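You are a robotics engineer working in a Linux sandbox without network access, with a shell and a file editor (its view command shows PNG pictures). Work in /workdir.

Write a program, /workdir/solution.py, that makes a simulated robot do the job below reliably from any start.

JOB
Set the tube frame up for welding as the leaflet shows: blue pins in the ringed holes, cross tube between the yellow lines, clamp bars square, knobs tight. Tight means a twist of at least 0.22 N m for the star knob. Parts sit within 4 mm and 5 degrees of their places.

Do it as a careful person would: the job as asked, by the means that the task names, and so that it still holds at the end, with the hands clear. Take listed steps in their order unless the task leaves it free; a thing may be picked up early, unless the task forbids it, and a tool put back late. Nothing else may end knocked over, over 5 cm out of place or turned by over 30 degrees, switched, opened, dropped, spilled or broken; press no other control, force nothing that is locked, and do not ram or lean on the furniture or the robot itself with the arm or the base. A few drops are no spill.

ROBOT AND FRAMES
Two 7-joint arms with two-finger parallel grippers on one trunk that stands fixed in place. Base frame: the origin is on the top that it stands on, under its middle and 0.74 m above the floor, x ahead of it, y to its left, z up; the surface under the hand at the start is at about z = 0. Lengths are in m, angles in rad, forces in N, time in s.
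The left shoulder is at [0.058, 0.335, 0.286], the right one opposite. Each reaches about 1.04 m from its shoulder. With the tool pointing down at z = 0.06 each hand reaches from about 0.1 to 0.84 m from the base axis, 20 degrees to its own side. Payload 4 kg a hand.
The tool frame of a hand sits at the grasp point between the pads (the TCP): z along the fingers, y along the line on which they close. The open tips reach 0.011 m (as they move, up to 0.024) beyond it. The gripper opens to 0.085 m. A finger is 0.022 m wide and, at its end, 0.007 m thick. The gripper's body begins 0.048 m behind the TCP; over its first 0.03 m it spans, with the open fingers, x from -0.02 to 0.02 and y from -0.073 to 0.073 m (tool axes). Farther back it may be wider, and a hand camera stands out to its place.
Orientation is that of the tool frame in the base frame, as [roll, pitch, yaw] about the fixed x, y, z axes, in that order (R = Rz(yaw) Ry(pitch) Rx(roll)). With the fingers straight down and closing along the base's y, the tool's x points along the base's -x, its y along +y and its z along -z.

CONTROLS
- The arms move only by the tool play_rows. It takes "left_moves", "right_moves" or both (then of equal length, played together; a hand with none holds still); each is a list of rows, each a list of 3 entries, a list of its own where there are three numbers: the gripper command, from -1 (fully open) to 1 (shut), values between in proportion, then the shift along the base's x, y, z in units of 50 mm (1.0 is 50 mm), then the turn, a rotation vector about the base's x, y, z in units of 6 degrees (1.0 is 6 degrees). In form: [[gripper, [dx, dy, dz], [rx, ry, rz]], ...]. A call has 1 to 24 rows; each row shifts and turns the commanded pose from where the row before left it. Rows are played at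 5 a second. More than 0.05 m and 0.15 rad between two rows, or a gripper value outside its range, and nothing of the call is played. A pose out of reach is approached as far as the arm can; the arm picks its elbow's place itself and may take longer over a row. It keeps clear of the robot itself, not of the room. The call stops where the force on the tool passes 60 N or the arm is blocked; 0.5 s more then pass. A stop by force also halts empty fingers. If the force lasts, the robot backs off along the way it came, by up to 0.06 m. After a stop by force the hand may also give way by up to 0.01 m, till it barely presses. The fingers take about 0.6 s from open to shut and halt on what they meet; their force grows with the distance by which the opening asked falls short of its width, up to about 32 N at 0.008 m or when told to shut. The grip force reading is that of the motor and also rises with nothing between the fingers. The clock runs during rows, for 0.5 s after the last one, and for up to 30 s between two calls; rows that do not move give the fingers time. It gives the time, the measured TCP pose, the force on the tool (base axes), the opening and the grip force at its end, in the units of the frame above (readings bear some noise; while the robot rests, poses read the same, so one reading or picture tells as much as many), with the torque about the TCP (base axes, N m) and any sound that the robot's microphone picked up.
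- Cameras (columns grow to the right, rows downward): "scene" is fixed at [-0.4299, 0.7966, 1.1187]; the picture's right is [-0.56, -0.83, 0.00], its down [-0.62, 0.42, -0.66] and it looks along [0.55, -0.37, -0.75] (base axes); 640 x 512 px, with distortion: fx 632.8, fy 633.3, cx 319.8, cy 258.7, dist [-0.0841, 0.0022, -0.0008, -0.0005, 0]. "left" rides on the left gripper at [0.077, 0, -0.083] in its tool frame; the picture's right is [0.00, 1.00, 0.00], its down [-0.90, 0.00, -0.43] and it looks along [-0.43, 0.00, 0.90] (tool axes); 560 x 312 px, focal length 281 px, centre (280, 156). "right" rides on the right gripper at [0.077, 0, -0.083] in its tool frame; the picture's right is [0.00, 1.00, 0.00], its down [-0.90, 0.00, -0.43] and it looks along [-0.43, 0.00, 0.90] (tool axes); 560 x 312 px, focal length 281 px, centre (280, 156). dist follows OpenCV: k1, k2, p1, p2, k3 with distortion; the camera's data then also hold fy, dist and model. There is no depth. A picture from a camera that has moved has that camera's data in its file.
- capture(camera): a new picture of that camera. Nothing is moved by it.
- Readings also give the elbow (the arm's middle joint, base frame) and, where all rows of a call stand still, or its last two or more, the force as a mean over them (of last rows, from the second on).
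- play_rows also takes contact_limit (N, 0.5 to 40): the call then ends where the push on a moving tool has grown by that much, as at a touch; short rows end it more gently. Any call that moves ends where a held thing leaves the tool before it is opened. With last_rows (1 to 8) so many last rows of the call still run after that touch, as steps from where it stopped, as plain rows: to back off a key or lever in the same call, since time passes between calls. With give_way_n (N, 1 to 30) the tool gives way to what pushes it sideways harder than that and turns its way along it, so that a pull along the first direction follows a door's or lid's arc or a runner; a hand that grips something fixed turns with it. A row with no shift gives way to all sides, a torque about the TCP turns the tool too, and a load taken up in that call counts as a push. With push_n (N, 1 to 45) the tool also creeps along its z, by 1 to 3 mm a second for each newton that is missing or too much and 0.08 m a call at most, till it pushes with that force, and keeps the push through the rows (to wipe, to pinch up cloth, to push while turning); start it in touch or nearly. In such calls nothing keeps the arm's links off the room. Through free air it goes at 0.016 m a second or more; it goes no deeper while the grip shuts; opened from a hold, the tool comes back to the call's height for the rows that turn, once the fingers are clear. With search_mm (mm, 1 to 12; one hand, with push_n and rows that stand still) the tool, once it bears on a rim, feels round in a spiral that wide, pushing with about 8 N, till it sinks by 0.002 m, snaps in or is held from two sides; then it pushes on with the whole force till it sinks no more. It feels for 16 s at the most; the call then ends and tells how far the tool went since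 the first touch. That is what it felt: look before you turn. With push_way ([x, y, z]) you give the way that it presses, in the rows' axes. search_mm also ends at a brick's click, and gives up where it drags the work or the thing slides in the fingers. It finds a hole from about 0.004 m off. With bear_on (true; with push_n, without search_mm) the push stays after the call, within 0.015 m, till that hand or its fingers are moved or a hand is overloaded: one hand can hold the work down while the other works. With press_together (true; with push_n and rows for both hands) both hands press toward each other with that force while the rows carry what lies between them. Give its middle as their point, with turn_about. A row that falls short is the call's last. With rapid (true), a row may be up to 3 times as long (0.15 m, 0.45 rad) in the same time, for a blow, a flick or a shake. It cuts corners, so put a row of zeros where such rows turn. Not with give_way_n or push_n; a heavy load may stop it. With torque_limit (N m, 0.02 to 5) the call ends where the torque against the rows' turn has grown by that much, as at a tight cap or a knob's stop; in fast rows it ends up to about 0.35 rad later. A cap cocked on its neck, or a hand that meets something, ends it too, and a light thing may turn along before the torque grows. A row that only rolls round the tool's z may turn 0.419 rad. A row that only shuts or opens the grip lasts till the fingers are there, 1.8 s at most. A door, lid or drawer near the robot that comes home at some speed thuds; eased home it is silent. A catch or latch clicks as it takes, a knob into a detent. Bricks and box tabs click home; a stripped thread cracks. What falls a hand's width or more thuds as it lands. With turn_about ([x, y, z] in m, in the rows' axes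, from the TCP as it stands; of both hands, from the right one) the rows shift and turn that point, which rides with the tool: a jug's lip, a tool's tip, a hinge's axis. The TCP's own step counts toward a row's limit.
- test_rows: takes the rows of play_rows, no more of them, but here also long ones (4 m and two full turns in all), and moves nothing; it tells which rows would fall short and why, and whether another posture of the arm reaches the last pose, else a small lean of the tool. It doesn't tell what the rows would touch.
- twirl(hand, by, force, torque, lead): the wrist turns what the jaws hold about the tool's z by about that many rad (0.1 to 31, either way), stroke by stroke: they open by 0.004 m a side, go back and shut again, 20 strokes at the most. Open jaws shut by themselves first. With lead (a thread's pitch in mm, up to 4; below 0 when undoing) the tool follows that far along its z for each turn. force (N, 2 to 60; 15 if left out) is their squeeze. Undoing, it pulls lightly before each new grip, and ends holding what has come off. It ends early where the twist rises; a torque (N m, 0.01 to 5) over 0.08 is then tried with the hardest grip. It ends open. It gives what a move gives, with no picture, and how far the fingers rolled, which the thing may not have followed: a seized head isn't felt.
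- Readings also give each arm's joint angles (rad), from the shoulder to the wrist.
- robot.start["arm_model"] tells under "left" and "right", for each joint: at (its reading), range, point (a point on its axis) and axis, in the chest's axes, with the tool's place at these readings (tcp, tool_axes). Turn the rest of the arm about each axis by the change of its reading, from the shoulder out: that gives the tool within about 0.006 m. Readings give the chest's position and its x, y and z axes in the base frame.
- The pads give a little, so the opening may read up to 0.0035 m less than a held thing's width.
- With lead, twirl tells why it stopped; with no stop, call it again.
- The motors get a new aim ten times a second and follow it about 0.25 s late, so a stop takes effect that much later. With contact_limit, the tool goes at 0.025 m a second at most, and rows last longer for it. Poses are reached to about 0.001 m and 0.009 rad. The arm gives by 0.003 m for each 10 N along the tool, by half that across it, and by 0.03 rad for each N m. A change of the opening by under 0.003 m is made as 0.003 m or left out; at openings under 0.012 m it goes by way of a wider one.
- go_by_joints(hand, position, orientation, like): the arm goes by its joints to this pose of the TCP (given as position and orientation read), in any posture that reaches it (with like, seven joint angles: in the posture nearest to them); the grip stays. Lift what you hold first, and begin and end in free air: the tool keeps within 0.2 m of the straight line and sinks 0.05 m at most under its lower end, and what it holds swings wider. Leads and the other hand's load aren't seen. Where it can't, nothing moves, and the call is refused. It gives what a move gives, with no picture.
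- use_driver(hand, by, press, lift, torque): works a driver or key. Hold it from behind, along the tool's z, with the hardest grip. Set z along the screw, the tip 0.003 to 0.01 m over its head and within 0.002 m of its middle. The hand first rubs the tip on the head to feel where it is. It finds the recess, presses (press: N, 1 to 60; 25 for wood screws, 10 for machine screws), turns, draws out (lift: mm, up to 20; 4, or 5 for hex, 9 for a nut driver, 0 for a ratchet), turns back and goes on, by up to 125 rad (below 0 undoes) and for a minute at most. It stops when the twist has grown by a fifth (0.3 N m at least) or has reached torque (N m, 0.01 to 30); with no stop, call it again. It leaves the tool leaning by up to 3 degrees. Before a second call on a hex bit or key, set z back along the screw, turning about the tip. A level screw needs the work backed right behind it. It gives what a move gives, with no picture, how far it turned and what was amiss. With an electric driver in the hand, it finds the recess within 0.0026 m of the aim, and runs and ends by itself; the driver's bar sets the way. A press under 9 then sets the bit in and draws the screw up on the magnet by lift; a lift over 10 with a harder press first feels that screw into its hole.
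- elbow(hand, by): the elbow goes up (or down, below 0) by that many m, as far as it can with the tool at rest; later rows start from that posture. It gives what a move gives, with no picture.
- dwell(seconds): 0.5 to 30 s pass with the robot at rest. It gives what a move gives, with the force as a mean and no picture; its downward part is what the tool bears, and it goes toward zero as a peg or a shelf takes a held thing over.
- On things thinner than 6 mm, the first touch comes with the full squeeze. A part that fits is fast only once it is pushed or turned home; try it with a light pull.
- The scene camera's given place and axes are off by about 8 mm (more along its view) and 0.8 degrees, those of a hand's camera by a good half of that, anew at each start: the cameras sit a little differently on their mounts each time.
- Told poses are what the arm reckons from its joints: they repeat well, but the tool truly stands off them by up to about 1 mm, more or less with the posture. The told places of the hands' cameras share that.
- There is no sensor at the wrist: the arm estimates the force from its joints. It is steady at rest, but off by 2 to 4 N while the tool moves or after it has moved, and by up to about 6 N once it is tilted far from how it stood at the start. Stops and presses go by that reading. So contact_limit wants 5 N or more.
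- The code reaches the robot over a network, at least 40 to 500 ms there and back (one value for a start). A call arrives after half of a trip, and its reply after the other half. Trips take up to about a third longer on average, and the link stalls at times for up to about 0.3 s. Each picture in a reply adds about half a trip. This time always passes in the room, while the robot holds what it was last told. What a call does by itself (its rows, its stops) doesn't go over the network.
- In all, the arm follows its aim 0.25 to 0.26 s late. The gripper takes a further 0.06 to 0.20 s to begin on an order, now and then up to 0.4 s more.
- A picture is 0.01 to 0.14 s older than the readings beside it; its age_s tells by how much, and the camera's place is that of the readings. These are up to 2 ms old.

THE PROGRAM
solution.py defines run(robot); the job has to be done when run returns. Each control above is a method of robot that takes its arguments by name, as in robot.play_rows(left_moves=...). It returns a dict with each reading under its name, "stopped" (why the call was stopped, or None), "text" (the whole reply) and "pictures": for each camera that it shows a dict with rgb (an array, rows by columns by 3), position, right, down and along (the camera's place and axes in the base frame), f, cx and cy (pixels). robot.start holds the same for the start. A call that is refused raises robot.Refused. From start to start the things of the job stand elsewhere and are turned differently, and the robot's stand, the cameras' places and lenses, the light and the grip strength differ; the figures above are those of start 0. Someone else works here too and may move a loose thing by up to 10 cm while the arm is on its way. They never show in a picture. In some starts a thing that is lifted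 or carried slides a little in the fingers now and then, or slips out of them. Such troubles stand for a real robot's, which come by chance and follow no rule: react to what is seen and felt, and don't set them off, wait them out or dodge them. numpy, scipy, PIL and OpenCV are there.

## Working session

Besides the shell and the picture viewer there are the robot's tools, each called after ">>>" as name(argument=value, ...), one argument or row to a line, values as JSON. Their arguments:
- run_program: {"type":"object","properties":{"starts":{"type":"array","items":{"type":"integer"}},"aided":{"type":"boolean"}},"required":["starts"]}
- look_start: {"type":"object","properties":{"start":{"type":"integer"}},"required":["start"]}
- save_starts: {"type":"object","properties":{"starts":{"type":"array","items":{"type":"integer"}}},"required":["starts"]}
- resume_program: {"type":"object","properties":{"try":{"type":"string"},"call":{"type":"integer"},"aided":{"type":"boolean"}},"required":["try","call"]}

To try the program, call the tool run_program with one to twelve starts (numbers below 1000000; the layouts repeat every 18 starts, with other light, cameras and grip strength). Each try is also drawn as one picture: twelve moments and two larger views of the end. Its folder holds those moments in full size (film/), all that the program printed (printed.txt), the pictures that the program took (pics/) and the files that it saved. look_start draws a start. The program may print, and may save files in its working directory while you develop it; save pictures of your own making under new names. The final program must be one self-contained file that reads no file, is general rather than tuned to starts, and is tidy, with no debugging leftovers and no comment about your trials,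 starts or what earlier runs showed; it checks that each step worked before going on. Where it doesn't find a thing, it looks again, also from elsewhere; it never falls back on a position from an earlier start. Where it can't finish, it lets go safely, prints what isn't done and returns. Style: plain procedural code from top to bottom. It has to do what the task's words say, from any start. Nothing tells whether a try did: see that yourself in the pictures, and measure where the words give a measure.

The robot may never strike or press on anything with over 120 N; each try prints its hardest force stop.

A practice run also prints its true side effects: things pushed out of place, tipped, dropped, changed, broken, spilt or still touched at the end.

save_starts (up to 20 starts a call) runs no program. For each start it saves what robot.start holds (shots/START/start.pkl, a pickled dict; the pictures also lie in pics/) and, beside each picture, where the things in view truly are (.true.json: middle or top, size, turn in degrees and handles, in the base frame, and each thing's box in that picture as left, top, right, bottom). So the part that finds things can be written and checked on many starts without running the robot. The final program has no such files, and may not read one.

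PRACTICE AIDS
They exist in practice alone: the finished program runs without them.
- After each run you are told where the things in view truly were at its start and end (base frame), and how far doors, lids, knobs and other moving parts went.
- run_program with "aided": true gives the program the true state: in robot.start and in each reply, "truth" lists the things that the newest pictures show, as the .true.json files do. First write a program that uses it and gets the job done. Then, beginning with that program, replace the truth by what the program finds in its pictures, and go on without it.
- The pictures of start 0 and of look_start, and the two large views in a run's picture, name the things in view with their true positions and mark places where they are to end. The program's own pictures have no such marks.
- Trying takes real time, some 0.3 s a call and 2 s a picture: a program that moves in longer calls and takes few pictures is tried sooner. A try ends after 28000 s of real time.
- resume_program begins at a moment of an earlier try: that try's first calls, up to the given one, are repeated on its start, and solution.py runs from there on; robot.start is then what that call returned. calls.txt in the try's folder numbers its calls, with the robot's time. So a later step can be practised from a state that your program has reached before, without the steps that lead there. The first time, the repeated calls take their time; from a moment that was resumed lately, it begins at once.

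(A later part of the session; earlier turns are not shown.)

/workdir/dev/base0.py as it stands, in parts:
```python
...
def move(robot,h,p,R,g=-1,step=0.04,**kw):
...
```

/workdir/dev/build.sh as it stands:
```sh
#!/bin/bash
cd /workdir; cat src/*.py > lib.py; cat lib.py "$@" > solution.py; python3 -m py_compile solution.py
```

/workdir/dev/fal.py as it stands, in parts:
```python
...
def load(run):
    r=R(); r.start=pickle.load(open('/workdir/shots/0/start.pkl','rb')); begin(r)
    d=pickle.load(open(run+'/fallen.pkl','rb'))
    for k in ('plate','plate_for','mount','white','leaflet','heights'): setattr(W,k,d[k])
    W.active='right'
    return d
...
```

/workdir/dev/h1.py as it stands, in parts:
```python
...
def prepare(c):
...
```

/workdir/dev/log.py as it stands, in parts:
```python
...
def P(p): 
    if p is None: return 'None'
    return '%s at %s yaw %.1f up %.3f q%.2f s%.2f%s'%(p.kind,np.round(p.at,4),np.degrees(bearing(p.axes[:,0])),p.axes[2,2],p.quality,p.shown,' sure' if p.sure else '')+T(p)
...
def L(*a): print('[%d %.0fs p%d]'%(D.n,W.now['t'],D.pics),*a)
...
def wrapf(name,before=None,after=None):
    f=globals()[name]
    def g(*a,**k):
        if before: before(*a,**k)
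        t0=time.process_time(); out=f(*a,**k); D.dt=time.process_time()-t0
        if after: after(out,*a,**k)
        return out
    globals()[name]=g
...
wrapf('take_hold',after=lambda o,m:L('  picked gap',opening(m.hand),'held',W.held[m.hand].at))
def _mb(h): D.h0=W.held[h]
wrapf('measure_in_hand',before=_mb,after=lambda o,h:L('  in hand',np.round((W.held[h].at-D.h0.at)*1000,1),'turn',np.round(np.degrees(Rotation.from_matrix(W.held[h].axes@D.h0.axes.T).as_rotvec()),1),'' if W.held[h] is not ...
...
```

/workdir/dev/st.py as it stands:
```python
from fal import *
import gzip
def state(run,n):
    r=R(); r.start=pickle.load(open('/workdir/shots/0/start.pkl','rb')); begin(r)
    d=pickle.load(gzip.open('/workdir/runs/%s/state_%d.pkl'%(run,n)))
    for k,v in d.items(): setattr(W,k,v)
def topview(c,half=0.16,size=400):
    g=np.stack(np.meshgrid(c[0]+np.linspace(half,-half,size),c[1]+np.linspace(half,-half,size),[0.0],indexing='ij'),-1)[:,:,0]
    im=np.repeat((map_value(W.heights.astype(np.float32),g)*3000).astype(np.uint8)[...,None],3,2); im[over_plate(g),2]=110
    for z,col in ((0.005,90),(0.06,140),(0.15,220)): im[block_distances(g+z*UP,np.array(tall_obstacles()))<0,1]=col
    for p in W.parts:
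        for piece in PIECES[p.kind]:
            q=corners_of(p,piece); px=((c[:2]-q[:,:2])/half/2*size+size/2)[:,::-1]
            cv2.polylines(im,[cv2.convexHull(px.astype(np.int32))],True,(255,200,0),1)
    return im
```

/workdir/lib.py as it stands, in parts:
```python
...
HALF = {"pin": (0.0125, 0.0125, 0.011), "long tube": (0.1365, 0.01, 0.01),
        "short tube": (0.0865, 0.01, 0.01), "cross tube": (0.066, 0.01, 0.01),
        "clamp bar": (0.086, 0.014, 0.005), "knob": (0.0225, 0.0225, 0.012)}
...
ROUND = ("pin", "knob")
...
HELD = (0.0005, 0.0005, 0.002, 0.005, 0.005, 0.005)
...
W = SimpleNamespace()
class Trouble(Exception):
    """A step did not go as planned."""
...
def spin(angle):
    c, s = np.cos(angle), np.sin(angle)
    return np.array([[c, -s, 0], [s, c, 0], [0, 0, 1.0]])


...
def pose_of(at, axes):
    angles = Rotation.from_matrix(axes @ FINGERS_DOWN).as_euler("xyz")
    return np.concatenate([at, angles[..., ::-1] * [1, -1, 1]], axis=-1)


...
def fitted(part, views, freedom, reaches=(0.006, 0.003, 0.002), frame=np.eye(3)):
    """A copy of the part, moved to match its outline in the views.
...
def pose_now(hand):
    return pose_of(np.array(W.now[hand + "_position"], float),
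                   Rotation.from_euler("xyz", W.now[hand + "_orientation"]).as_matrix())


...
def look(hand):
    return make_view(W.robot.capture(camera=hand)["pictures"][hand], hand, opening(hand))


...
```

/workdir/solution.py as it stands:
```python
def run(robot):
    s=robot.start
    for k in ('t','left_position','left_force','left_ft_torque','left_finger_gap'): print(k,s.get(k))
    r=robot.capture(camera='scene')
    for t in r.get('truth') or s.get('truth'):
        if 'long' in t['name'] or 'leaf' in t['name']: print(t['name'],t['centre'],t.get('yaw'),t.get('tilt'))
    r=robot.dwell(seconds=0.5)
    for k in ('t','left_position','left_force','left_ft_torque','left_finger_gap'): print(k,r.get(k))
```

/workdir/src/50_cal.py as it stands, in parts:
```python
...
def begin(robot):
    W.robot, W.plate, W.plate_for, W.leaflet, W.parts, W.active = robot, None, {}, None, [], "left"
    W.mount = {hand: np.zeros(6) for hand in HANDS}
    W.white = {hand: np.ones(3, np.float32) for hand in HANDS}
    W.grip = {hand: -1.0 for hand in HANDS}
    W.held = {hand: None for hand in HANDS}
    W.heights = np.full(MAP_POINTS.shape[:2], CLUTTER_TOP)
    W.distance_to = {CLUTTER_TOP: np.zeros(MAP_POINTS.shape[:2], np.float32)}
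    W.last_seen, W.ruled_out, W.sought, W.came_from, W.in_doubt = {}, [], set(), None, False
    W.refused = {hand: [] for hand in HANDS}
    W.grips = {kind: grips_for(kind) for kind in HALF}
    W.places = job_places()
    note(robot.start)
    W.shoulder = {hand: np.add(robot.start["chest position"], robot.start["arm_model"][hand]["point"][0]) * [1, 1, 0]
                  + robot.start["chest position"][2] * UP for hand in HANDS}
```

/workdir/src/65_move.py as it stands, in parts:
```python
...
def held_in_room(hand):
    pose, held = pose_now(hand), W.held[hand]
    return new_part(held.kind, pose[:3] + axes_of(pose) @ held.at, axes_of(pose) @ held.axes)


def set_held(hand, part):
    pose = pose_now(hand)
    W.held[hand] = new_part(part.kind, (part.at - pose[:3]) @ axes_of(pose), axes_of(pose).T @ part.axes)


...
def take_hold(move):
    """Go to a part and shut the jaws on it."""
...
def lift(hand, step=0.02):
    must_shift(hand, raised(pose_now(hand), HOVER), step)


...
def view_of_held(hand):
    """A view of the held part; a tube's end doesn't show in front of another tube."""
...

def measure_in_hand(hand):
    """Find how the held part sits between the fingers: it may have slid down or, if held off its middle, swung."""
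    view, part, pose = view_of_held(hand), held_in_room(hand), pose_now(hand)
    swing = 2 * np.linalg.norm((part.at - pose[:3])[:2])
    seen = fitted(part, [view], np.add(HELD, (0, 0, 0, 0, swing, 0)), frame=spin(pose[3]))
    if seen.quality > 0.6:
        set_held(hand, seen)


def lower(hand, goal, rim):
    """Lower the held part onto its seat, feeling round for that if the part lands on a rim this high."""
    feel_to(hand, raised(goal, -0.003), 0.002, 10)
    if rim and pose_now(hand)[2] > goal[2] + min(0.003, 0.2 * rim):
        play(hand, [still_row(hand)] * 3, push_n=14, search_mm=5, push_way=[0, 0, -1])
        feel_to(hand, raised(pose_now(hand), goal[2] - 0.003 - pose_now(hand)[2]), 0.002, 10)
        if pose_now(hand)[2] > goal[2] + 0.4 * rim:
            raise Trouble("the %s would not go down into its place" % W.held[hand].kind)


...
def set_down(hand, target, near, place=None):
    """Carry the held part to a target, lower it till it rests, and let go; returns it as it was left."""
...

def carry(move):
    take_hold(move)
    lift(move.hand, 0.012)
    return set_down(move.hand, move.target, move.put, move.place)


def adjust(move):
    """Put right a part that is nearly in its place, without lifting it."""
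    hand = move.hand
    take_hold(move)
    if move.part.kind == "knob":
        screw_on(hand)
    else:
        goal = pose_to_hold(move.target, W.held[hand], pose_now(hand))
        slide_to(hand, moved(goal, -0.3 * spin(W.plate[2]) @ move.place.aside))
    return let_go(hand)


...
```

```bash
cd /workdir && dev/build.sh && cat dev/h1.py && ls dev/h*.py && cat dev/h6.py | head -60
```

```text
# collect in-hand cases
from st import *
import re,json
def pics(run):
    fs=sorted(glob.glob(f'/workdir/runs/{run}/pics/*.png'),key=lambda f:(int(f.split('/')[-1].split('_')[0]),f))
    return [f for f in fs if not f.split('/')[-1].startswith('000')]
def cases():
    out=[]
    for f in sorted(glob.glob('/workdir/runs/0*_start*/printed.txt')):
        run=f.split('/')[-2]; txt=open(f).read()
        if 'calibrated' not in txt: continue
        sts=sorted(int(s.split('_')[-1][:-4]) for s in glob.glob(f'/workdir/runs/{run}/state_*.pkl'))
        if not sts: continue
        fs=pics(run); pk=None; J={int(l.split()[0]):[np.array(eval(x)) for x in re.findall(r'\[.*?\]',l)] for l in open(f'/workdir/runs/{run}/joints.txt')}
        for l in txt.split('\n'):
            m=re.search(r'picked gap (\S+) held \[(.*?)\]',l)
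            if m: pk=(float(m.group(1)),np.array(m.group(2).split(),float))
            m=re.search(r'\[(\d+) \d+s p(\d+)\]   in hand \[(.*?)\] turn \[(.*?)\] (NOT SEEN)? ?(.*?) at \[(.*?)\] yaw (\S+) up (\S+).*err \[(.*?)\] mm tilt (\S+) yaw (\S+)',l)
            if not m or pk is None: continue
            n,p=int(m.group(1)),int(m.group(2)); err=np.array(m.group(10).split(),float)/1000
            g,pk=pk,None
            if 'knob' in m.group(6): err=err+0.0014*heading(np.radians(float(m.group(12))))
            if np.abs(err).max()>0.03 or int(m.group(11))>35 or float(m.group(9))<0.9 or p>len(fs): continue
            out.append(dict(pos=J[max(k for k in J if k<=n)][1 if 'left' in fs[p-1] else 3],est=np.array(m.group(3).split(),float),run=run,p=p,st=max(s for s in sts if s<=n),f=fs[p-1],gap=g[0],held=g[1],kind=m.group(6).strip(),yaw=np.radians(float(m.group(8))),true=np.array(m.group(7).split(),float)-err,tilt=int(m.group(11))))
    return out
def prepare(c):
    grips=getattr(W,'grips',None)
    if grips is None: state(c['run'],c['st'])
    else:
        for k,v in pickle.load(gzip.open('/workdir/runs/%s/state_%d.pkl'%(c['run'],c['st']))).items(): setattr(W,k,v)
    j=json.load(open(c['f'][:-4]+'.json')); j['rgb']=cv2.imread(c['f'])[...,::-1].copy(); hand='left' if 'left' in c['f'] else 'right'
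    v=make_view(j,hand,c['gap']); A=v.tool_axes
    want=A.T@spin(c['yaw']); G=W.grips[c['kind']]
    cand=np.transpose(G.axes,(0,2,1))
    if c['kind']=='pin': k=np.argmax(cand[:,:,2]@want[:,2])
    else: k=np.argmax(np.einsum('nij,ij->n',cand,want))
    part=new_part(c['kind'],c['pos']+A@c['held'],A@cand[k])
    W.parts=[q for q in W.parts if np.linalg.norm(q.at-part.at)>0.03]
    return v,part,A
if __name__=='__main__':
    cs=cases(); print(len(cs)); pickle.dump(cs,open('/workdir/dev/inhand.pkl','wb'))
    import collections; print(collections.Counter(c['kind'] for c in cs), collections.Counter(c['run'][:3] for c in cs))
dev/h1.py
dev/h2.py
dev/h3.py
dev/h4.py
dev/h5.py
dev/h6.py
from h1 import *
cs=pickle.load(open('inhand.pkl','rb'))
exec(open('h3.py').read().split('V={')[0].split("rb'))")[1])
def lev(x,z,k,cap):
    def f(view,part,axes):
        over=np.linalg.norm((part.at-c['pos'])[:2])
        seen = fitted(part, [view], (x/1000,0.0005,z/1000,0.005,min(cap,0.005+k*over),0.005), frame=spin(pose_of(part.at,axes)[3]))
        return seen if seen.quality>0.6 else part
    return f
V={'none':none}
for a in ((.5,2,2,1),(.5,2,3,1),(.5,2,3,.08),(.5,2.5,3,.08),(.5,2,4,.1),(.4,2,3,.08)): V[str(a)]=lev(*a)
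res=[]
for c in cs:
    v,part,A=prepare(c); true=(c['true']-part.at)@A*1000
    r={'true':true,'case':c}
    for k,f in V.items():
        s=f(v,part,A); r[k]=np.append((s.at-part.at)@A*1000,[np.degrees(Rotation.from_matrix(s.axes@part.axes.T).as_rotvec()@A[:,1]),s.quality])
    res.append(r)
for kind in COUNT:
    R_=[r for r in res if r['case']['kind']==kind and np.abs(r['true']).max()<10]
    print(kind,len(R_))
    for k in V:
        e=np.array([r[k][:3]-r['true'] for r in R_]); t=np.array([r[k][3] for r in R_ if r['case']['tilt']<2])
        print('   %-20s mean'%k,np.round(e.mean(0),1),'sd',np.round(e.std(0),2),'n|x|>2: %d n|z|>2.5: %d'%(np.sum(abs(e[:,0])>2),np.sum(abs(e[:,2])>2.5)),'max',np.round(abs(e).max(0),1),'tilt %.1f sd %.1f max %.1f'%(t.mean(),t.std(),abs(t).max()),'used %.2f'%np.mean([r[k][4]>0.6 for r in R_]))
```

```bash
cd /workdir/dev && sed -e 's/if np.abs(err).max()>0.03 or int(m.group(11))>35 or /if /' -e "s/inhand.pkl/inhand_all.pkl/" h1.py > h7.py && python3 h7.py && cat > h8.py <<'E'
from h7 import *
cs=[c for c in pickle.load(open('inhand_all.pkl','rb')) if c['kind'] not in ROUND]
out=[]
for c in cs:
    v,part,A=prepare(c); true=(c['true']-part.at)@A*1000
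    swing=2*np.linalg.norm((part.at-c['pos'])[:2])
    s=fitted(part,[v],np.add(HELD,(0,0,0,0,swing,0)),frame=spin(pose_of(part.at,A)[3]))
    out.append((s.quality,s.shown,c['kind'],c['run'],c['p'],np.round(true),c['tilt']))
out.sort(key=lambda o:o[0])
print(len(out))
for o in out[:28]: print('%.2f %.2f'%o[:2],*o[2:])
print()
for o in out[28:]:
    if np.abs(o[5]).max()>6 or o[6]>5: print('%.2f %.2f'%o[:2],*o[2:])
E
python3 h8.py
```

```text
732
Counter({'pin': 308, 'long tube': 102, 'short tube': 100, 'knob': 91, 'clamp bar': 80, 'cross tube': 51}) Counter({'035': 178, '041': 155, '042': 153, '025': 133, '020': 82, '031': 31})
333
0.09 0.55 cross tube 025_start76 57 [ 58.  -0. -12.] 1
0.11 0.55 clamp bar 041_start112 66 [ 1. -0. 35.] 38
0.14 0.89 clamp bar 025_start76 79 [21.  0. 13.] 29
0.37 0.63 short tube 020_start70 96 [ 1. -0.  1.] 2
0.38 0.59 short tube 025_start75 80 [0. 0. 0.] 180
0.41 0.68 short tube 020_start72 64 [ 0. -0. -0.] 0
0.42 0.57 short tube 035_start111 59 [-1. -1. -0.] 0
0.45 0.41 short tube 042_start74 50 [-0. -0.  3.] 4
0.46 0.69 short tube 031_start90 61 [ 0.  0. -0.] 1
0.46 0.66 short tube 042_start93 59 [ 0.  0. -0.] 0
0.47 0.66 cross tube 025_start76 64 [ -5.   1. -16.] 15
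0.48 0.62 short tube 020_start69 128 [-0. -0.  0.] 1
0.48 0.79 short tube 020_start71 109 [-1.  0.  1.] 0
0.48 0.73 short tube 041_start101 70 [-0.  0.  0.] 0
0.49 0.81 short tube 035_start90 65 [ 1. -0. -0.] 1
0.50 0.79 short tube 041_start107 60 [-0. -0. -0.] 0
0.51 0.24 long tube 042_start94 43 [78.  0. 36.] 19
0.52 0.69 short tube 025_start79 117 [-1. -0.  1.] 180
0.53 0.78 long tube 020_start71 96 [-1. -0.  1.] 0
0.54 0.48 short tube 025_start82 50 [-1.  1. -1.] 0
0.54 0.44 short tube 025_start76 51 [-0.  1.  1.] 0
0.57 0.70 short tube 041_start90 65 [1. 0. 0.] 0
0.58 0.14 cross tube 025_start74 74 [ 0. -0.  0.] 0
0.59 0.41 short tube 041_start103 70 [1. 0. 1.] 2
0.60 0.29 long tube 041_start107 53 [ 1. -0. -0.] 1
0.62 0.47 short tube 041_start107 57 [-1.  0. -0.] 1
0.62 0.77 short tube 041_start104 58 [-0. -0. -0.] 1
0.62 0.49 short tube 020_start70 108 [0. 1. 4.] 174

0.71 0.25 long tube 020_start67 58 [0. 1. 4.] 177
0.75 0.57 cross tube 041_start104 64 [ 0. -0.  1.] 90
0.75 0.54 cross tube 042_start74 76 [-1.  0. -0.] 90
0.77 0.48 long tube 025_start79 104 [ 0. -0. -1.] 180
0.80 0.46 short tube 020_start66 109 [-1. -0. -0.] 180
0.83 0.80 cross tube 020_start66 117 [-0.  0.  1.] 89
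0.84 0.34 short tube 025_start80 72 [-1. -0.  0.] 180
0.86 0.45 short tube 020_start70 114 [-1. -0.  0.] 179
0.87 0.78 cross tube 020_start71 119 [-0.  1.  1.] 90
0.89 0.78 cross tube 042_start97 61 [-1.  0.  2.] 180
0.91 0.55 cross tube 020_start70 122 [1. 1. 0.] 179
0.99 0.31 long tube 025_start83 116 [-0. -0. -0.] 180
1.00 0.90 clamp bar 025_start74 88 [1. 0. 4.] 8
1.00 0.59 clamp bar 031_start110 70 [1. 0. 5.] 6
1.00 0.43 cross tube 035_start110 60 [-1.  0.  4.] 7
```

```bash
cd /workdir && cat dev/ed.py; python3 - <<'E'
import re
p='/workdir/src/65_move.py'; s=open(p).read()
old=s[s.index('def measure_in_hand(hand):'):s.index('def lower(hand, goal, rim):')]
new='''def seen_in_hand(hand, view):
    """The held part as a view shows it: it may have slid down or, if held off its middle, swung a little."""
    part, pose = held_in_room(hand), pose_now(hand)
    sway = 2 * np.linalg.norm((part.at - pose[:3])[:2])
    return fitted(part, [view], np.add(HELD, (0, 0, 0, 0, sway, 0)), frame=spin(pose[3]))


def measure_in_hand(hand):
    seen = seen_in_hand(hand, view_of_held(hand))
    if seen.quality > 0.6:
        set_held(hand, seen)


'''
s=s.replace(old,new)
old=s[s.index('def carry(move):'):s.index('def adjust(move):')]
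new='''def carry(move):
    """Take a part to its target. A tube or bar that hangs askew once it is lifted is put back for a second grip."""
    hand, kind = move.hand, move.part.kind
    take_hold(move)
    lift(hand, 0.012)
    if kind not in ROUND and kind not in W.put_back and seen_in_hand(hand, look(hand)).quality < 0.6:
        W.put_back.add(kind)
        raise Trouble("the %s hangs askew in the %s hand" % (kind, hand))
    W.put_back.discard(kind)
    return set_down(hand, move.target, move.put, move.place)


'''
s=s.replace(old,new); open(p,'w').write(s)
p='/workdir/src/50_cal.py'; s=open(p).read()
s=s.replace("    W.last_seen, W.ruled_out, W.sought, W.came_from, W.in_doubt = {}, [], set(), None, False\n","    W.last_seen, W.ruled_out, W.sought, W.put_back, W.came_from, W.in_doubt = {}, [], set(), set(), None, False\n"); open(p,'w').write(s)
p='/workdir/dev/log.py'; s=open(p).read()
s=s.replace("def _mb(h):","wrapf('seen_in_hand',after=lambda o,h,v:sys._getframe(2).f_code.co_name=='carry' and L('  lifted q%.2f s%.2f'%(o.quality,o.shown),P(held_in_room(h))))\ndef _mb(h):"); open(p,'w').write(s)
E
cat > dev/askew.py <<'E'


# ---- dev: grip long parts far from where they seem to lie
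_la=look_again; _done=set()
def look_again(hand,part):
    _la(hand,part)
    if part.kind not in ROUND and part.kind not in _done:
        _done.add(part.kind)
        rng=np.random.default_rng(int(abs(W.plate[0])*1e7)%100000+len(_done))
        off=(pose_now(hand)[:3]-part.at)@part.axes[:,0]
        want=rng.choice([-1,1])*(HALF[part.kind][0]-rng.uniform(0.018,0.05 if part.kind=='long tube' else 0.03))
        part.at=part.at+(want-off)*part.axes[:,0]
        L('DROP shift',part.kind,round(want-off,3),'grip at',round(want,3))
E
dev/build.sh dev/log.py dev/askew.py
```

```text
def sub(p,*pairs):
    p='/workdir/src/'+p if '/' not in p else p
    s=open(p).read()
    for a,b in pairs:
        assert s.count(a)==1,(p,a,s.count(a))
        s=s.replace(a,b)
    open(p,'w').write(s)
def cut(p,start,end,new):
    p='/workdir/src/'+p if '/' not in p else p
    s=open(p).read(); assert s.count(start)==1,(start,s.count(start)); i=s.index(start); j=s.index(end,i+len(start)) if end else len(s)
    open(p,'w').write(s[:i]+new+s[j:])
```

>>> run_program(
  starts=[94,112,100,101,103,105,96,97],
  aided=true,
)

```text
start 94: the program ran to its end; ended at 1641 s after 847 calls; force stops 0; side effects: none; picture: runs/044_start94/film.png
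truly, at the start (base frame, m): stop pin middle [0.201, -0.069, 0.025], turned -164.0 degrees; stop pin middle [0.145, -0.085, 0.025], turned -164.0 degrees; stop pin middle [0.089, -0.102, 0.025], turned -164.0 degrees; stop pin middle [0.217, -0.127, 0.025], turned -164.0 degrees; stop pin middle [0.162, -0.143, 0.025], turned -164.0 degrees; stop pin middle [0.106, -0.159, 0.025], turned -164.0 degrees; long mitred tube middle [0.742, 0.316, 0.01], turned -56.0 degrees; short mitred tube middle [0.631, 0.274, 0.01], turned -167.0 degrees; clamp bar middle [0.001, -0.147, 0.005], turned -154.0 degrees; long mitred tube middle [0.806, 0.387, 0.01], turned 144.0 degrees; short mitred tube middle [0.649, 0.188, 0.01], turned -139.0 degrees; clamp bar middle [-0.08, -0.172, 0.005], turned -129.0 degrees; cross tube middle [0.707, 0.148, 0.01], turned -146.0 degrees; star knob middle [0.344, -0.199, 0.012], turned -120.0 degrees; star knob middle [0.187, -0.28, 0.012], turned -161.0 degrees; leaflet middle [0.583, -0.082, 0.133], turned -148.0 degrees
truly, at the end (base frame, m): stop pin middle [0.39, 0.25, 0.039], turned -112.0 degrees; stop pin middle [0.498, 0.08, 0.039], turned -112.0 degrees; stop pin middle [0.329, -0.028, 0.039], turned -131.0 degrees; stop pin middle [0.233, 0.03, 0.039], turned -78.0 degrees; stop pin middle [0.486, 0.192, 0.039], turned -109.0 degrees; stop pin middle [0.221, 0.142, 0.039], turned 179.0 degrees; long mitred tube middle [0.401, 0.045, 0.046], turned 33.0 degrees; short mitred tube middle [0.467, 0.18, 0.046], turned 122.0 degrees; clamp bar middle [0.296, 0.071, 0.061], turned -147.0 degrees; long mitred tube middle [0.317, 0.176, 0.046], turned -147.0 degrees; short mitred tube middle [0.252, 0.043, 0.046], turned -57.0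 degrees; clamp bar middle [0.423, 0.151, 0.061], turned -147.0 degrees; cross tube middle [0.36, 0.111, 0.046], turned -58.0 degrees; star knob middle [0.422, 0.15, 0.078], turned -93.0 degrees; star knob middle [0.295, 0.07, 0.078], turned -163.0 degrees; welding rod pack middle [0.194, -0.41, 0.025], turned -145.0 degrees

start 112: the program ran to its end; ended at 1476 s after 781 calls; force stops 0; side effects: none; picture: runs/044_start112/film.png
truly, at the start (base frame, m): stop pin middle [0.201, -0.069, 0.025], turned -164.0 degrees; stop pin middle [0.145, -0.086, 0.025], turned -164.0 degrees; stop pin middle [0.089, -0.102, 0.025], turned -164.0 degrees; stop pin middle [0.217, -0.127, 0.025], turned -164.0 degrees; stop pin middle [0.162, -0.143, 0.025], turned -164.0 degrees; stop pin middle [0.106, -0.159, 0.025], turned -164.0 degrees; long mitred tube middle [0.742, 0.316, 0.01], turned -56.0 degrees; short mitred tube middle [0.631, 0.274, 0.01], turned -167.0 degrees; clamp bar middle [0.001, -0.147, 0.005], turned -154.0 degrees; long mitred tube middle [0.806, 0.387, 0.01], turned 144.0 degrees; short mitred tube middle [0.649, 0.188, 0.01], turned -139.0 degrees; clamp bar middle [-0.08, -0.172, 0.005], turned -129.0 degrees; cross tube middle [0.707, 0.148, 0.01], turned -146.0 degrees; star knob middle [0.344, -0.199, 0.012], turned -120.0 degrees; star knob middle [0.187, -0.28, 0.012], turned -161.0 degrees; leaflet middle [0.583, -0.082, 0.133], turned -148.0 degrees
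truly, at the end (base frame, m): stop pin middle [0.389, 0.249, 0.039], turned -114.0 degrees; stop pin middle [0.329, -0.028, 0.039], turned -132.0 degrees; stop pin middle [0.221, 0.141, 0.039], turned 179.0 degrees; stop pin middle [0.486, 0.191, 0.039], turned -108.0 degrees; stop pin middle [0.497, 0.08, 0.039], turned -109.0 degrees; stop pin middle [0.233, 0.029, 0.039], turned -131.0 degrees; long mitred tube middle [0.401, 0.045, 0.046], turned 32.0 degrees; short mitred tube middle [0.467, 0.179, 0.046], turned 122.0 degrees; clamp bar middle [0.295, 0.07, 0.061], turned -149.0 degrees; long mitred tube middle [0.318, 0.174, 0.046], turned -147.0 degrees; short mitred tube middle [0.252, 0.04, 0.046], turned -57.0 degrees; clamp bar middle [0.422, 0.152, 0.061], turned -147.0 degrees; cross tube middle [0.36, 0.109, 0.046], turned -57.0 degrees; star knob middle [0.422, 0.15, 0.078], turned -88.0 degrees; star knob middle [0.295, 0.07, 0.078], turned -158.0 degrees; welding rod pack middle [0.194, -0.41, 0.025], turned -145.0 degrees

start 100: the program ran to its end; ended at 1388 s after 775 calls; force stops 0; side effects: none; picture: runs/044_start100/film.png
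truly, at the start (base frame, m): stop pin middle [0.351, -0.19, 0.025], turned -108.0 degrees; stop pin middle [0.333, -0.245, 0.025], turned -108.0 degrees; stop pin middle [0.315, -0.301, 0.025], turned -108.0 degrees; stop pin middle [0.408, -0.209, 0.025], turned -108.0 degrees; stop pin middle [0.39, -0.264, 0.025], turned -108.0 degrees; stop pin middle [0.372, -0.319, 0.025], turned -108.0 degrees; long mitred tube middle [0.47, 0.44, 0.01], turned -11.0 degrees; short mitred tube middle [0.391, 0.312, 0.01], turned -81.0 degrees; clamp bar middle [0.329, -0.407, 0.005], turned -89.0 degrees; long mitred tube middle [0.507, 0.511, 0.01], turned -6.0 degrees; short mitred tube middle [0.505, 0.304, 0.01], turned -102.0 degrees; clamp bar middle [0.33, -0.479, 0.005], turned -104.0 degrees; cross tube middle [0.634, 0.281, 0.01], turned -79.0 degrees; star knob middle [0.524, -0.297, 0.012], turned -93.0 degrees; star knob middle [0.49, -0.385, 0.012], turned -107.0 degrees; leaflet middle [0.656, -0.029, 0.133], turned -101.0 degrees
truly, at the end (base frame, m): stop pin middle [0.412, 0.175, 0.039], turned -75.0 degrees; stop pin middle [0.303, 0.148, 0.039], turned -52.0 degrees; stop pin middle [0.259, -0.047, 0.039], turned -121.0 degrees; stop pin middle [0.499, 0.104, 0.039], turned -75.0 degrees; stop pin middle [0.455, -0.091, 0.039], turned -97.0 degrees; stop pin middle [0.346, -0.118, 0.039], turned -121.0 degrees; long mitred tube middle [0.303, 0.046, 0.046], turned -103.0 degrees; short mitred tube middle [0.408, 0.153, 0.046], turned 167.0 degrees; clamp bar middle [0.362, -0.044, 0.061], turned -103.0 degrees; long mitred tube middle [0.455, 0.011, 0.046], turned 77.0 degrees; short mitred tube middle [0.35, -0.095, 0.046], turned -13.0 degrees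; clamp bar middle [0.396, 0.102, 0.061], turned -103.0 degrees; cross tube middle [0.379, 0.029, 0.046], turned 167.0 degrees; star knob middle [0.396, 0.101, 0.078], turned -60.0 degrees; star knob middle [0.362, -0.046, 0.078], turned -79.0 degrees; oilstone case middle [0.218, -0.673, 0.023], turned -107.0 degrees

start 101: the program ran to its end; ended at 1462 s after 808 calls; force stops 0; side effects: none; picture: runs/044_start101/film.png
truly, at the start (base frame, m): stop pin middle [0.385, -0.074, 0.025], turned -79.0 degrees; stop pin middle [0.396, -0.131, 0.025], turned -79.0 degrees; stop pin middle [0.407, -0.188, 0.025], turned -79.0 degrees; stop pin middle [0.444, -0.063, 0.025], turned -79.0 degrees; stop pin middle [0.455, -0.12, 0.025], turned -79.0 degrees; stop pin middle [0.466, -0.176, 0.025], turned -79.0 degrees; long mitred tube middle [0.439, 0.596, 0.01], turned 8.0 degrees; short mitred tube middle [0.309, 0.454, 0.01], turned 120.0 degrees; clamp bar middle [0.289, -0.285, 0.005], turned -95.0 degrees; long mitred tube middle [0.263, 0.636, 0.01], turned -169.0 degrees; short mitred tube middle [0.401, 0.464, 0.01], turned -92.0 degrees; clamp bar middle [0.468, -0.343, 0.005], turned -71.0 degrees; cross tube middle [0.455, 0.48, 0.01], turned -85.0 degrees; star knob middle [0.578, -0.072, 0.012], turned -82.0 degrees; star knob middle [0.608, -0.155, 0.012], turned -111.0 degrees; beech pin block middle [0.426, -0.125, 0.011], turned -79.0 degrees
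truly, at the end (base frame, m): stop pin middle [0.359, 0.004, 0.039], turned -72.0 degrees; stop pin middle [0.324, 0.302, 0.039], turned -26.0 degrees; stop pin middle [0.429, 0.265, 0.039], turned -28.0 degrees; stop pin middle [0.454, 0.066, 0.039], turned -72.0 degrees; stop pin middle [0.23, 0.241, 0.039], turned -27.0 degrees; stop pin middle [0.254, 0.042, 0.039], turned -27.0 degrees; long mitred tube middle [0.264, 0.144, 0.046], turned -83.0 degrees; short mitred tube middle [0.356, 0.026, 0.046], turned 7.0 degrees; clamp bar middle [0.351, 0.078, 0.061], turned -83.0 degrees; long mitred tube middle [0.418, 0.163, 0.046], turned 97.0 degrees; short mitred tube middle [0.326, 0.279, 0.046], turned -173.0 degrees; clamp bar middle [0.333, 0.228, 0.061], turned -83.0 degrees; cross tube middle [0.34, 0.153, 0.046], turned 7.0 degrees; star knob middle [0.351, 0.078, 0.078], turned -73.0 degrees; star knob middle [0.333, 0.227, 0.078], turned -82.0 degrees; oilstone case middle [0.428, -0.561, 0.023], turned -87.0 degrees

start 103: the program ran to its end; ended at 1377 s after 695 calls; force stops 0; side effects: none; picture: runs/044_start103/film.png
truly, at the start (base frame, m): stop pin middle [0.339, -0.066, 0.025], turned -112.0 degrees; stop pin middle [0.317, -0.119, 0.025], turned -112.0 degrees; stop pin middle [0.295, -0.173, 0.025], turned -112.0 degrees; stop pin middle [0.394, -0.089, 0.025], turned -112.0 degrees; stop pin middle [0.372, -0.142, 0.025], turned -112.0 degrees; stop pin middle [0.35, -0.196, 0.025], turned -112.0 degrees; long mitred tube middle [0.462, 0.574, 0.01], turned -7.0 degrees; short mitred tube middle [0.451, 0.43, 0.01], turned -128.0 degrees; clamp bar middle [0.251, -0.249, 0.005], turned -95.0 degrees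; long mitred tube middle [0.539, 0.665, 0.01], turned -38.0 degrees; short mitred tube middle [0.543, 0.417, 0.01], turned -101.0 degrees; clamp bar middle [0.332, -0.366, 0.005], turned -87.0 degrees; cross tube middle [0.6, 0.416, 0.01], turned -99.0 degrees; star knob middle [0.568, -0.171, 0.012], turned 82.0 degrees; star knob middle [0.421, -0.296, 0.012], turned -127.0 degrees; beech pin block middle [0.344, -0.131, 0.011], turned -112.0 degrees
truly, at the end (base frame, m): stop pin middle [0.351, 0.008, 0.039], turned -102.0 degrees; stop pin middle [0.265, 0.079, 0.039], turned -101.0 degrees; stop pin middle [0.505, 0.23, 0.039], turned -57.0 degrees; stop pin middle [0.309, 0.274, 0.039], turned -81.0 degrees; stop pin middle [0.418, 0.301, 0.039], turned -59.0 degrees; stop pin middle [0.461, 0.034, 0.039], turned -77.0 degrees; long mitred tube middle [0.461, 0.136, 0.046], turned 77.0 degrees; short mitred tube middle [0.414, 0.279, 0.046], turned 167.0 degrees; clamp bar middle [0.402, 0.228, 0.061], turned -103.0 degrees; long mitred tube middle [0.309, 0.172, 0.046], turned -103.0 degrees; short mitred tube middle [0.357, 0.03, 0.046], turned -13.0 degrees; clamp bar middle [0.368, 0.081, 0.061], turned -102.0 degrees; cross tube middle [0.385, 0.155, 0.046], turned 167.0 degrees; star knob middle [0.401, 0.229, 0.078], turned 95.0 degrees; star knob middle [0.368, 0.08, 0.078], turned -108.0 degrees; oilstone case middle [0.225, -0.548, 0.023], turned -107.0 degrees

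start 105: the program ran to its end; ended at 1434 s after 732 calls; force stops 0; side effects: none; picture: runs/044_start105/film.png
truly, at the start (base frame, m): stop pin middle [0.413, -0.043, 0.025], turned -81.0 degrees; stop pin middle [0.422, -0.1, 0.025], turned -81.0 degrees; stop pin middle [0.431, -0.158, 0.025], turned -81.0 degrees; stop pin middle [0.472, -0.034, 0.025], turned -81.0 degrees; stop pin middle [0.481, -0.091, 0.025], turned -81.0 degrees; stop pin middle [0.49, -0.148, 0.025], turned -81.0 degrees; long mitred tube middle [0.288, 0.629, 0.01], turned 15.0 degrees; short mitred tube middle [0.295, 0.484, 0.01], turned -80.0 degrees; clamp bar middle [0.453, -0.242, 0.005], turned -76.0 degrees; long mitred tube middle [0.294, 0.731, 0.01], turned -156.0 degrees; short mitred tube middle [0.363, 0.499, 0.01], turned -61.0 degrees; clamp bar middle [0.405, -0.337, 0.005], turned -84.0 degrees; cross tube middle [0.431, 0.544, 0.01], turned -82.0 degrees; star knob middle [0.616, -0.022, 0.012], turned -83.0 degrees; star knob middle [0.554, -0.1, 0.012], turned -63.0 degrees; welding wire pack middle [0.525, 0.75, 0.025], turned -85.0 degrees
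truly, at the end (base frame, m): stop pin middle [0.446, 0.107, 0.039], turned -69.0 degrees; stop pin middle [0.304, 0.335, 0.039], turned -26.0 degrees; stop pin middle [0.356, 0.039, 0.039], turned -48.0 degrees; stop pin middle [0.412, 0.304, 0.039], turned -46.0 degrees; stop pin middle [0.248, 0.072, 0.039], turned -48.0 degrees; stop pin middle [0.214, 0.268, 0.039], turned -25.0 degrees; long mitred tube middle [0.253, 0.174, 0.046], turned -80.0 degrees; short mitred tube middle [0.307, 0.312, 0.046], turned -170.0 degrees; clamp bar middle [0.316, 0.261, 0.061], turned 100.0 degrees; long mitred tube middle [0.407, 0.2, 0.046], turned 100.0 degrees; short mitred tube middle [0.351, 0.062, 0.046], turned 10.0 degrees; clamp bar middle [0.343, 0.114, 0.061], turned -80.0 degrees; cross tube middle [0.33, 0.188, 0.046], turned -170.0 degrees; star knob middle [0.343, 0.112, 0.078], turned -76.0 degrees; star knob middle [0.318, 0.261, 0.078], turned -41.0 degrees; oilstone case middle [0.455, -0.521, 0.023], turned -84.0 degrees

start 96: the program ran to its end; ended at 1506 s after 783 calls; force stops 0; side effects: none; picture: runs/044_start96/film.png
truly, at the start (base frame, m): stop pin middle [0.152, -0.048, 0.025], turned -136.0 degrees; stop pin middle [0.11, -0.089, 0.025], turned -136.0 degrees; stop pin middle [0.068, -0.129, 0.025], turned -136.0 degrees; stop pin middle [0.194, -0.092, 0.025], turned -136.0 degrees; stop pin middle [0.152, -0.132, 0.025], turned -136.0 degrees; stop pin middle [0.11, -0.172, 0.025], turned -136.0 degrees; long mitred tube middle [0.569, 0.463, 0.01], turned -46.0 degrees; short mitred tube middle [0.548, 0.282, 0.01], turned -158.0 degrees; clamp bar middle [-0.025, -0.161, 0.005], turned -120.0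 degrees; long mitred tube middle [0.72, 0.428, 0.01], turned -56.0 degrees; short mitred tube middle [0.628, 0.265, 0.01], turned -136.0 degrees; clamp bar middle [-0.117, -0.189, 0.005], turned -149.0 degrees; cross tube middle [0.639, 0.206, 0.01], turned -148.0 degrees; star knob middle [0.245, -0.204, 0.012], turned -103.0 degrees; star knob middle [0.191, -0.329, 0.012], turned -112.0 degrees; leaflet middle [0.578, -0.09, 0.133], turned -137.0 degrees
truly, at the end (base frame, m): stop pin middle [0.185, 0.096, 0.039], turned -124.0 degrees; stop pin middle [0.328, 0.236, 0.039], turned -76.0 degrees; stop pin middle [0.219, -0.011, 0.039], turned -114.0 degrees; stop pin middle [0.468, 0.092, 0.039], turned -91.0 degrees; stop pin middle [0.325, -0.048, 0.039], turned -115.0 degrees; stop pin middle [0.434, 0.199, 0.039], turned -70.0 degrees; long mitred tube middle [0.381, 0.038, 0.046], turned 44.0 degrees; short mitred tube middle [0.418, 0.183, 0.046], turned 134.0 degrees; clamp bar middle [0.272, 0.042, 0.061], turned -136.0 degrees; long mitred tube middle [0.272, 0.15, 0.046], turned -136.0 degrees; short mitred tube middle [0.235, 0.005, 0.046], turned -46.0 degrees; clamp bar middle [0.38, 0.147, 0.061], turned 44.0 degrees; cross tube middle [0.327, 0.094, 0.046], turned 134.0 degrees; star knob middle [0.381, 0.145, 0.078], turned -79.0 degrees; star knob middle [0.272, 0.04, 0.078], turned -114.0 degrees; welding rod pack middle [0.27, -0.45, 0.025], turned -134.0 degrees

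start 97: the program ran to its end; ended at 1400 s after 743 calls; force stops 0; side effects: none; picture: runs/044_start97/film.png
truly, at the start (base frame, m): stop pin middle [0.17, -0.058, 0.025], turned -131.0 degrees; stop pin middle [0.132, -0.102, 0.025], turned -131.0 degrees; stop pin middle [0.094, -0.146, 0.025], turned -131.0 degrees; stop pin middle [0.216, -0.098, 0.025], turned -131.0 degrees; stop pin middle [0.178, -0.142, 0.025], turned -131.0 degrees; stop pin middle [0.14, -0.185, 0.025], turned -131.0 degrees; long mitred tube middle [0.663, 0.402, 0.01], turned -50.0 degrees; short mitred tube middle [0.562, 0.318, 0.01], turned -165.0 degrees; clamp bar middle [0.02, -0.189, 0.005], turned -132.0 degrees; long mitred tube middle [0.749, 0.425, 0.01], turned -58.0 degrees; short mitred tube middle [0.607, 0.232, 0.01], turned -149.0 degrees; clamp bar middle [-0.074, -0.229, 0.005], turned -167.0 degrees; cross tube middle [0.688, 0.202, 0.01], turned -153.0 degrees; star knob middle [0.298, -0.262, 0.012], turned -132.0 degrees; star knob middle [0.196, -0.313, 0.012], turned -149.0 degrees; leaflet middle [0.524, -0.111, 0.133], turned -133.0 degrees
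truly, at the end (base frame, m): stop pin middle [0.189, 0.128, 0.039], turned -112.0 degrees; stop pin middle [0.443, 0.217, 0.039], turned -67.0 degrees; stop pin middle [0.217, 0.02, 0.039], turned -111.0 degrees; stop pin middle [0.471, 0.109, 0.039], turned -90.0 degrees; stop pin middle [0.339, 0.259, 0.039], turned -67.0 degrees; stop pin middle [0.321, -0.023, 0.039], turned -112.0 degrees; long mitred tube middle [0.381, 0.06, 0.046], turned 41.0 degrees; short mitred tube middle [0.426, 0.202, 0.046], turned 131.0 degrees; clamp bar middle [0.387, 0.167, 0.061], turned -139.0 degrees; long mitred tube middle [0.279, 0.177, 0.046], turned 41.0 degrees; short mitred tube middle [0.235, 0.034, 0.046], turned -48.0 degrees; clamp bar middle [0.273, 0.07, 0.061], turned 41.0 degrees; cross tube middle [0.33, 0.119, 0.046], turned 131.0 degrees; star knob middle [0.386, 0.166, 0.078], turned -104.0 degrees; star knob middle [0.273, 0.068, 0.078], turned -140.0 degrees; welding rod pack middle [0.244, -0.422, 0.025], turned -137.0 degrees
```

```bash
cd /workdir && grep -h "lifted" runs/044*/printed.txt | sed 's/.*lifted //; s/ at .*err/ err/; s/ yaw.*//' | sort | awk '{print}' | head -45; echo; grep -h lifted runs/044*/printed.txt | wc -l; grep -H "NUDGED\|LEAN\|Not done\|Traceback\|thud" runs/044*/printed.txt | cut -c1-170; grep -h "Trouble" runs/044*/printed.txt | sort | uniq -c
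```

```text
q0.00 s0.64 clamp bar err [-24.2  41.4  29.5] mm tilt 29
q0.08 s0.21 long tube err [-96.1   9.3  26.4] mm tilt 15
q0.12 s0.32 short tube err [ -23.5 -107.6    0.1] mm tilt 0
q0.13 s0.44 short tube err [84.  70.8 -0. ] mm tilt 0
q0.15 s0.68 clamp bar err [-58.9  14.7  31. ] mm tilt 26
q0.15 s0.80 cross tube err [ -7.  -46.8  -0.2] mm tilt 0
q0.18 s0.32 short tube err [-10.8 -11.2   0.1] mm tilt 0
q0.18 s0.79 cross tube err [-50.6 -35.3   0.6] mm tilt 0
q0.19 s0.55 short tube err [ 48.6 -85.3   0.1] mm tilt 0
q0.19 s0.72 clamp bar err [ 68.8 -56.   32.5] mm tilt 26
q0.21 s0.64 clamp bar err [-32.9  26.9  29. ] mm tilt 30
q0.21 s0.80 cross tube err [-30.9 -21.1   0.1] mm tilt 0
q0.22 s0.24 long tube err [-41.5  61.   30.9] mm tilt 17
q0.24 s0.38 short tube err [84.2 49.8 -0.3] mm tilt 0
q0.24 s0.70 cross tube err [-5.9 51.  -0.3] mm tilt 0
q0.25 s0.36 short tube err [ -5.7 -25.1   0.4] mm tilt 0
q0.26 s0.52 cross tube err [33.2 17.2  0.2] mm tilt 0
q0.27 s0.44 short tube err [-11.5 -11.2  -0.1] mm tilt 0
q0.28 s0.23 long tube err [-63.5  65.9  29.2] mm tilt 18
q0.28 s0.50 cross tube err [-5.8 39.7  0.5] mm tilt 0
q0.28 s0.69 clamp bar err [-62.4   5.4   0.3] mm tilt 0
q0.31 s0.26 long tube err [95.  43.6 -0. ] mm tilt 0
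q0.32 s0.54 clamp bar err [-2.1  4.3 19.2] mm tilt 23
q0.32 s0.57 cross tube err [36.1 22.6  0.9] mm tilt 0
q0.34 s0.23 long tube err [ 58.  -67.7   0.4] mm tilt 0
q0.34 s0.47 clamp bar err [52.2 17.6  0.2] mm tilt 0
q0.38 s0.23 long tube err [ 0.3 -1.1 -0.3] mm tilt 0
q0.39 s0.26 long tube err [-46.9  66.6  32.5] mm tilt 17
q0.40 s0.50 cross tube err [  6.6 -36.    0.7] mm tilt 0
q0.47 s0.50 clamp bar err [61.2 14.2 -0.1] mm tilt 0
q0.54 s0.28 long tube err [0.1 0.5 0.5] mm tilt 0
q0.54 s0.66 short tube err [ 13.2 -25.    0.2] mm tilt 0
q0.57 s0.24 long tube err [ 0.2 -0.3  0.2] mm tilt 0
q0.61 s0.28 long tube err [ 0.7 -0.8  0.1] mm tilt 0
q0.62 s0.30 long tube err [-106.1  -22.     0.7] mm tilt 1
q0.70 s0.41 long tube err [0.5 0.1 0.3] mm tilt 0
q0.71 s0.47 long tube err [-0.1  1.3  0.2] mm tilt 0
q0.74 s0.45 short tube err [ 0.2 -1.   0. ] mm tilt 0
q0.78 s0.71 short tube err [-0.1  0.7 -0.2] mm tilt 0
q0.79 s0.53 short tube err [ 0.1 -0.1  0.3] mm tilt 0
q0.82 s0.32 long tube err [0.6 0.2 0.4] mm tilt 180
q0.85 s0.29 long tube err [-2.1 -0.1 -0.3] mm tilt 0
q0.88 s0.21 long tube err [-1.5  0.3  0.5] mm tilt 0
q0.89 s0.30 long tube err [-0.2  1.1  0.3] mm tilt 0
q0.90 s0.36 short tube err [ 0.  -1.3  0.2] mm tilt 0

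58
runs/044_start100/printed.txt:[223 288s p38]    NUDGED beech pin block [0.362, -0.255, 0.011] [0.361, -0.254, 0.011] play_rows [0.3722, -0.3144, 0.1222] [0.366, -0.6454, 
runs/044_start101/printed.txt:[194 262s p35]    NUDGED beech pin block [0.426, -0.125, 0.011] [0.425, -0.126, 0.011] play_rows [0.2592, 0.722, 0.3493] [0.4658, -0.1776, 0
runs/044_start101/printed.txt:[249 333s p42]    NUDGED leaflet [0.627, 0.237, 0.133] [0.633, 0.234, 0.133] play_rows [0.4192, 0.1605, 0.1356] [0.3656, -0.6457, 0.3499]
runs/044_start94/printed.txt:[270 403s p43]    NUDGED leaflet [0.583, -0.082, 0.133] [0.586, -0.088, 0.133] play_rows [0.3658, -0.1661, 0.1203] [0.3662, -0.645, 0.3504]
runs/044_start94/printed.txt:[321 486s p50]    NUDGED leaflet [0.586, -0.088, 0.133] [0.587, -0.087, 0.133] play_rows [0.2593, 0.7217, 0.3495] [0.3766, -0.0632, 0.3108]
      1 Trouble: the clamp bar hangs askew in the left hand.
      7 Trouble: the clamp bar hangs askew in the right hand.
      1 Trouble: the clamp bar is no longer where it was.
      8 Trouble: the cross tube hangs askew in the left hand.
      1 Trouble: the fingers met something beside the short tube.
      9 Trouble: the long tube hangs askew in the left hand.
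      2 Trouble: the long tube slipped out of the left hand.
      1 Trouble: the pin is no longer where it was.
      1 Trouble: the pin slipped out of the left hand.
      1 Trouble: the right hand can't get down to the clamp bar.
      8 Trouble: the short tube hangs askew in the left hand.
      1 Trouble: the short tube was not gripped.
```

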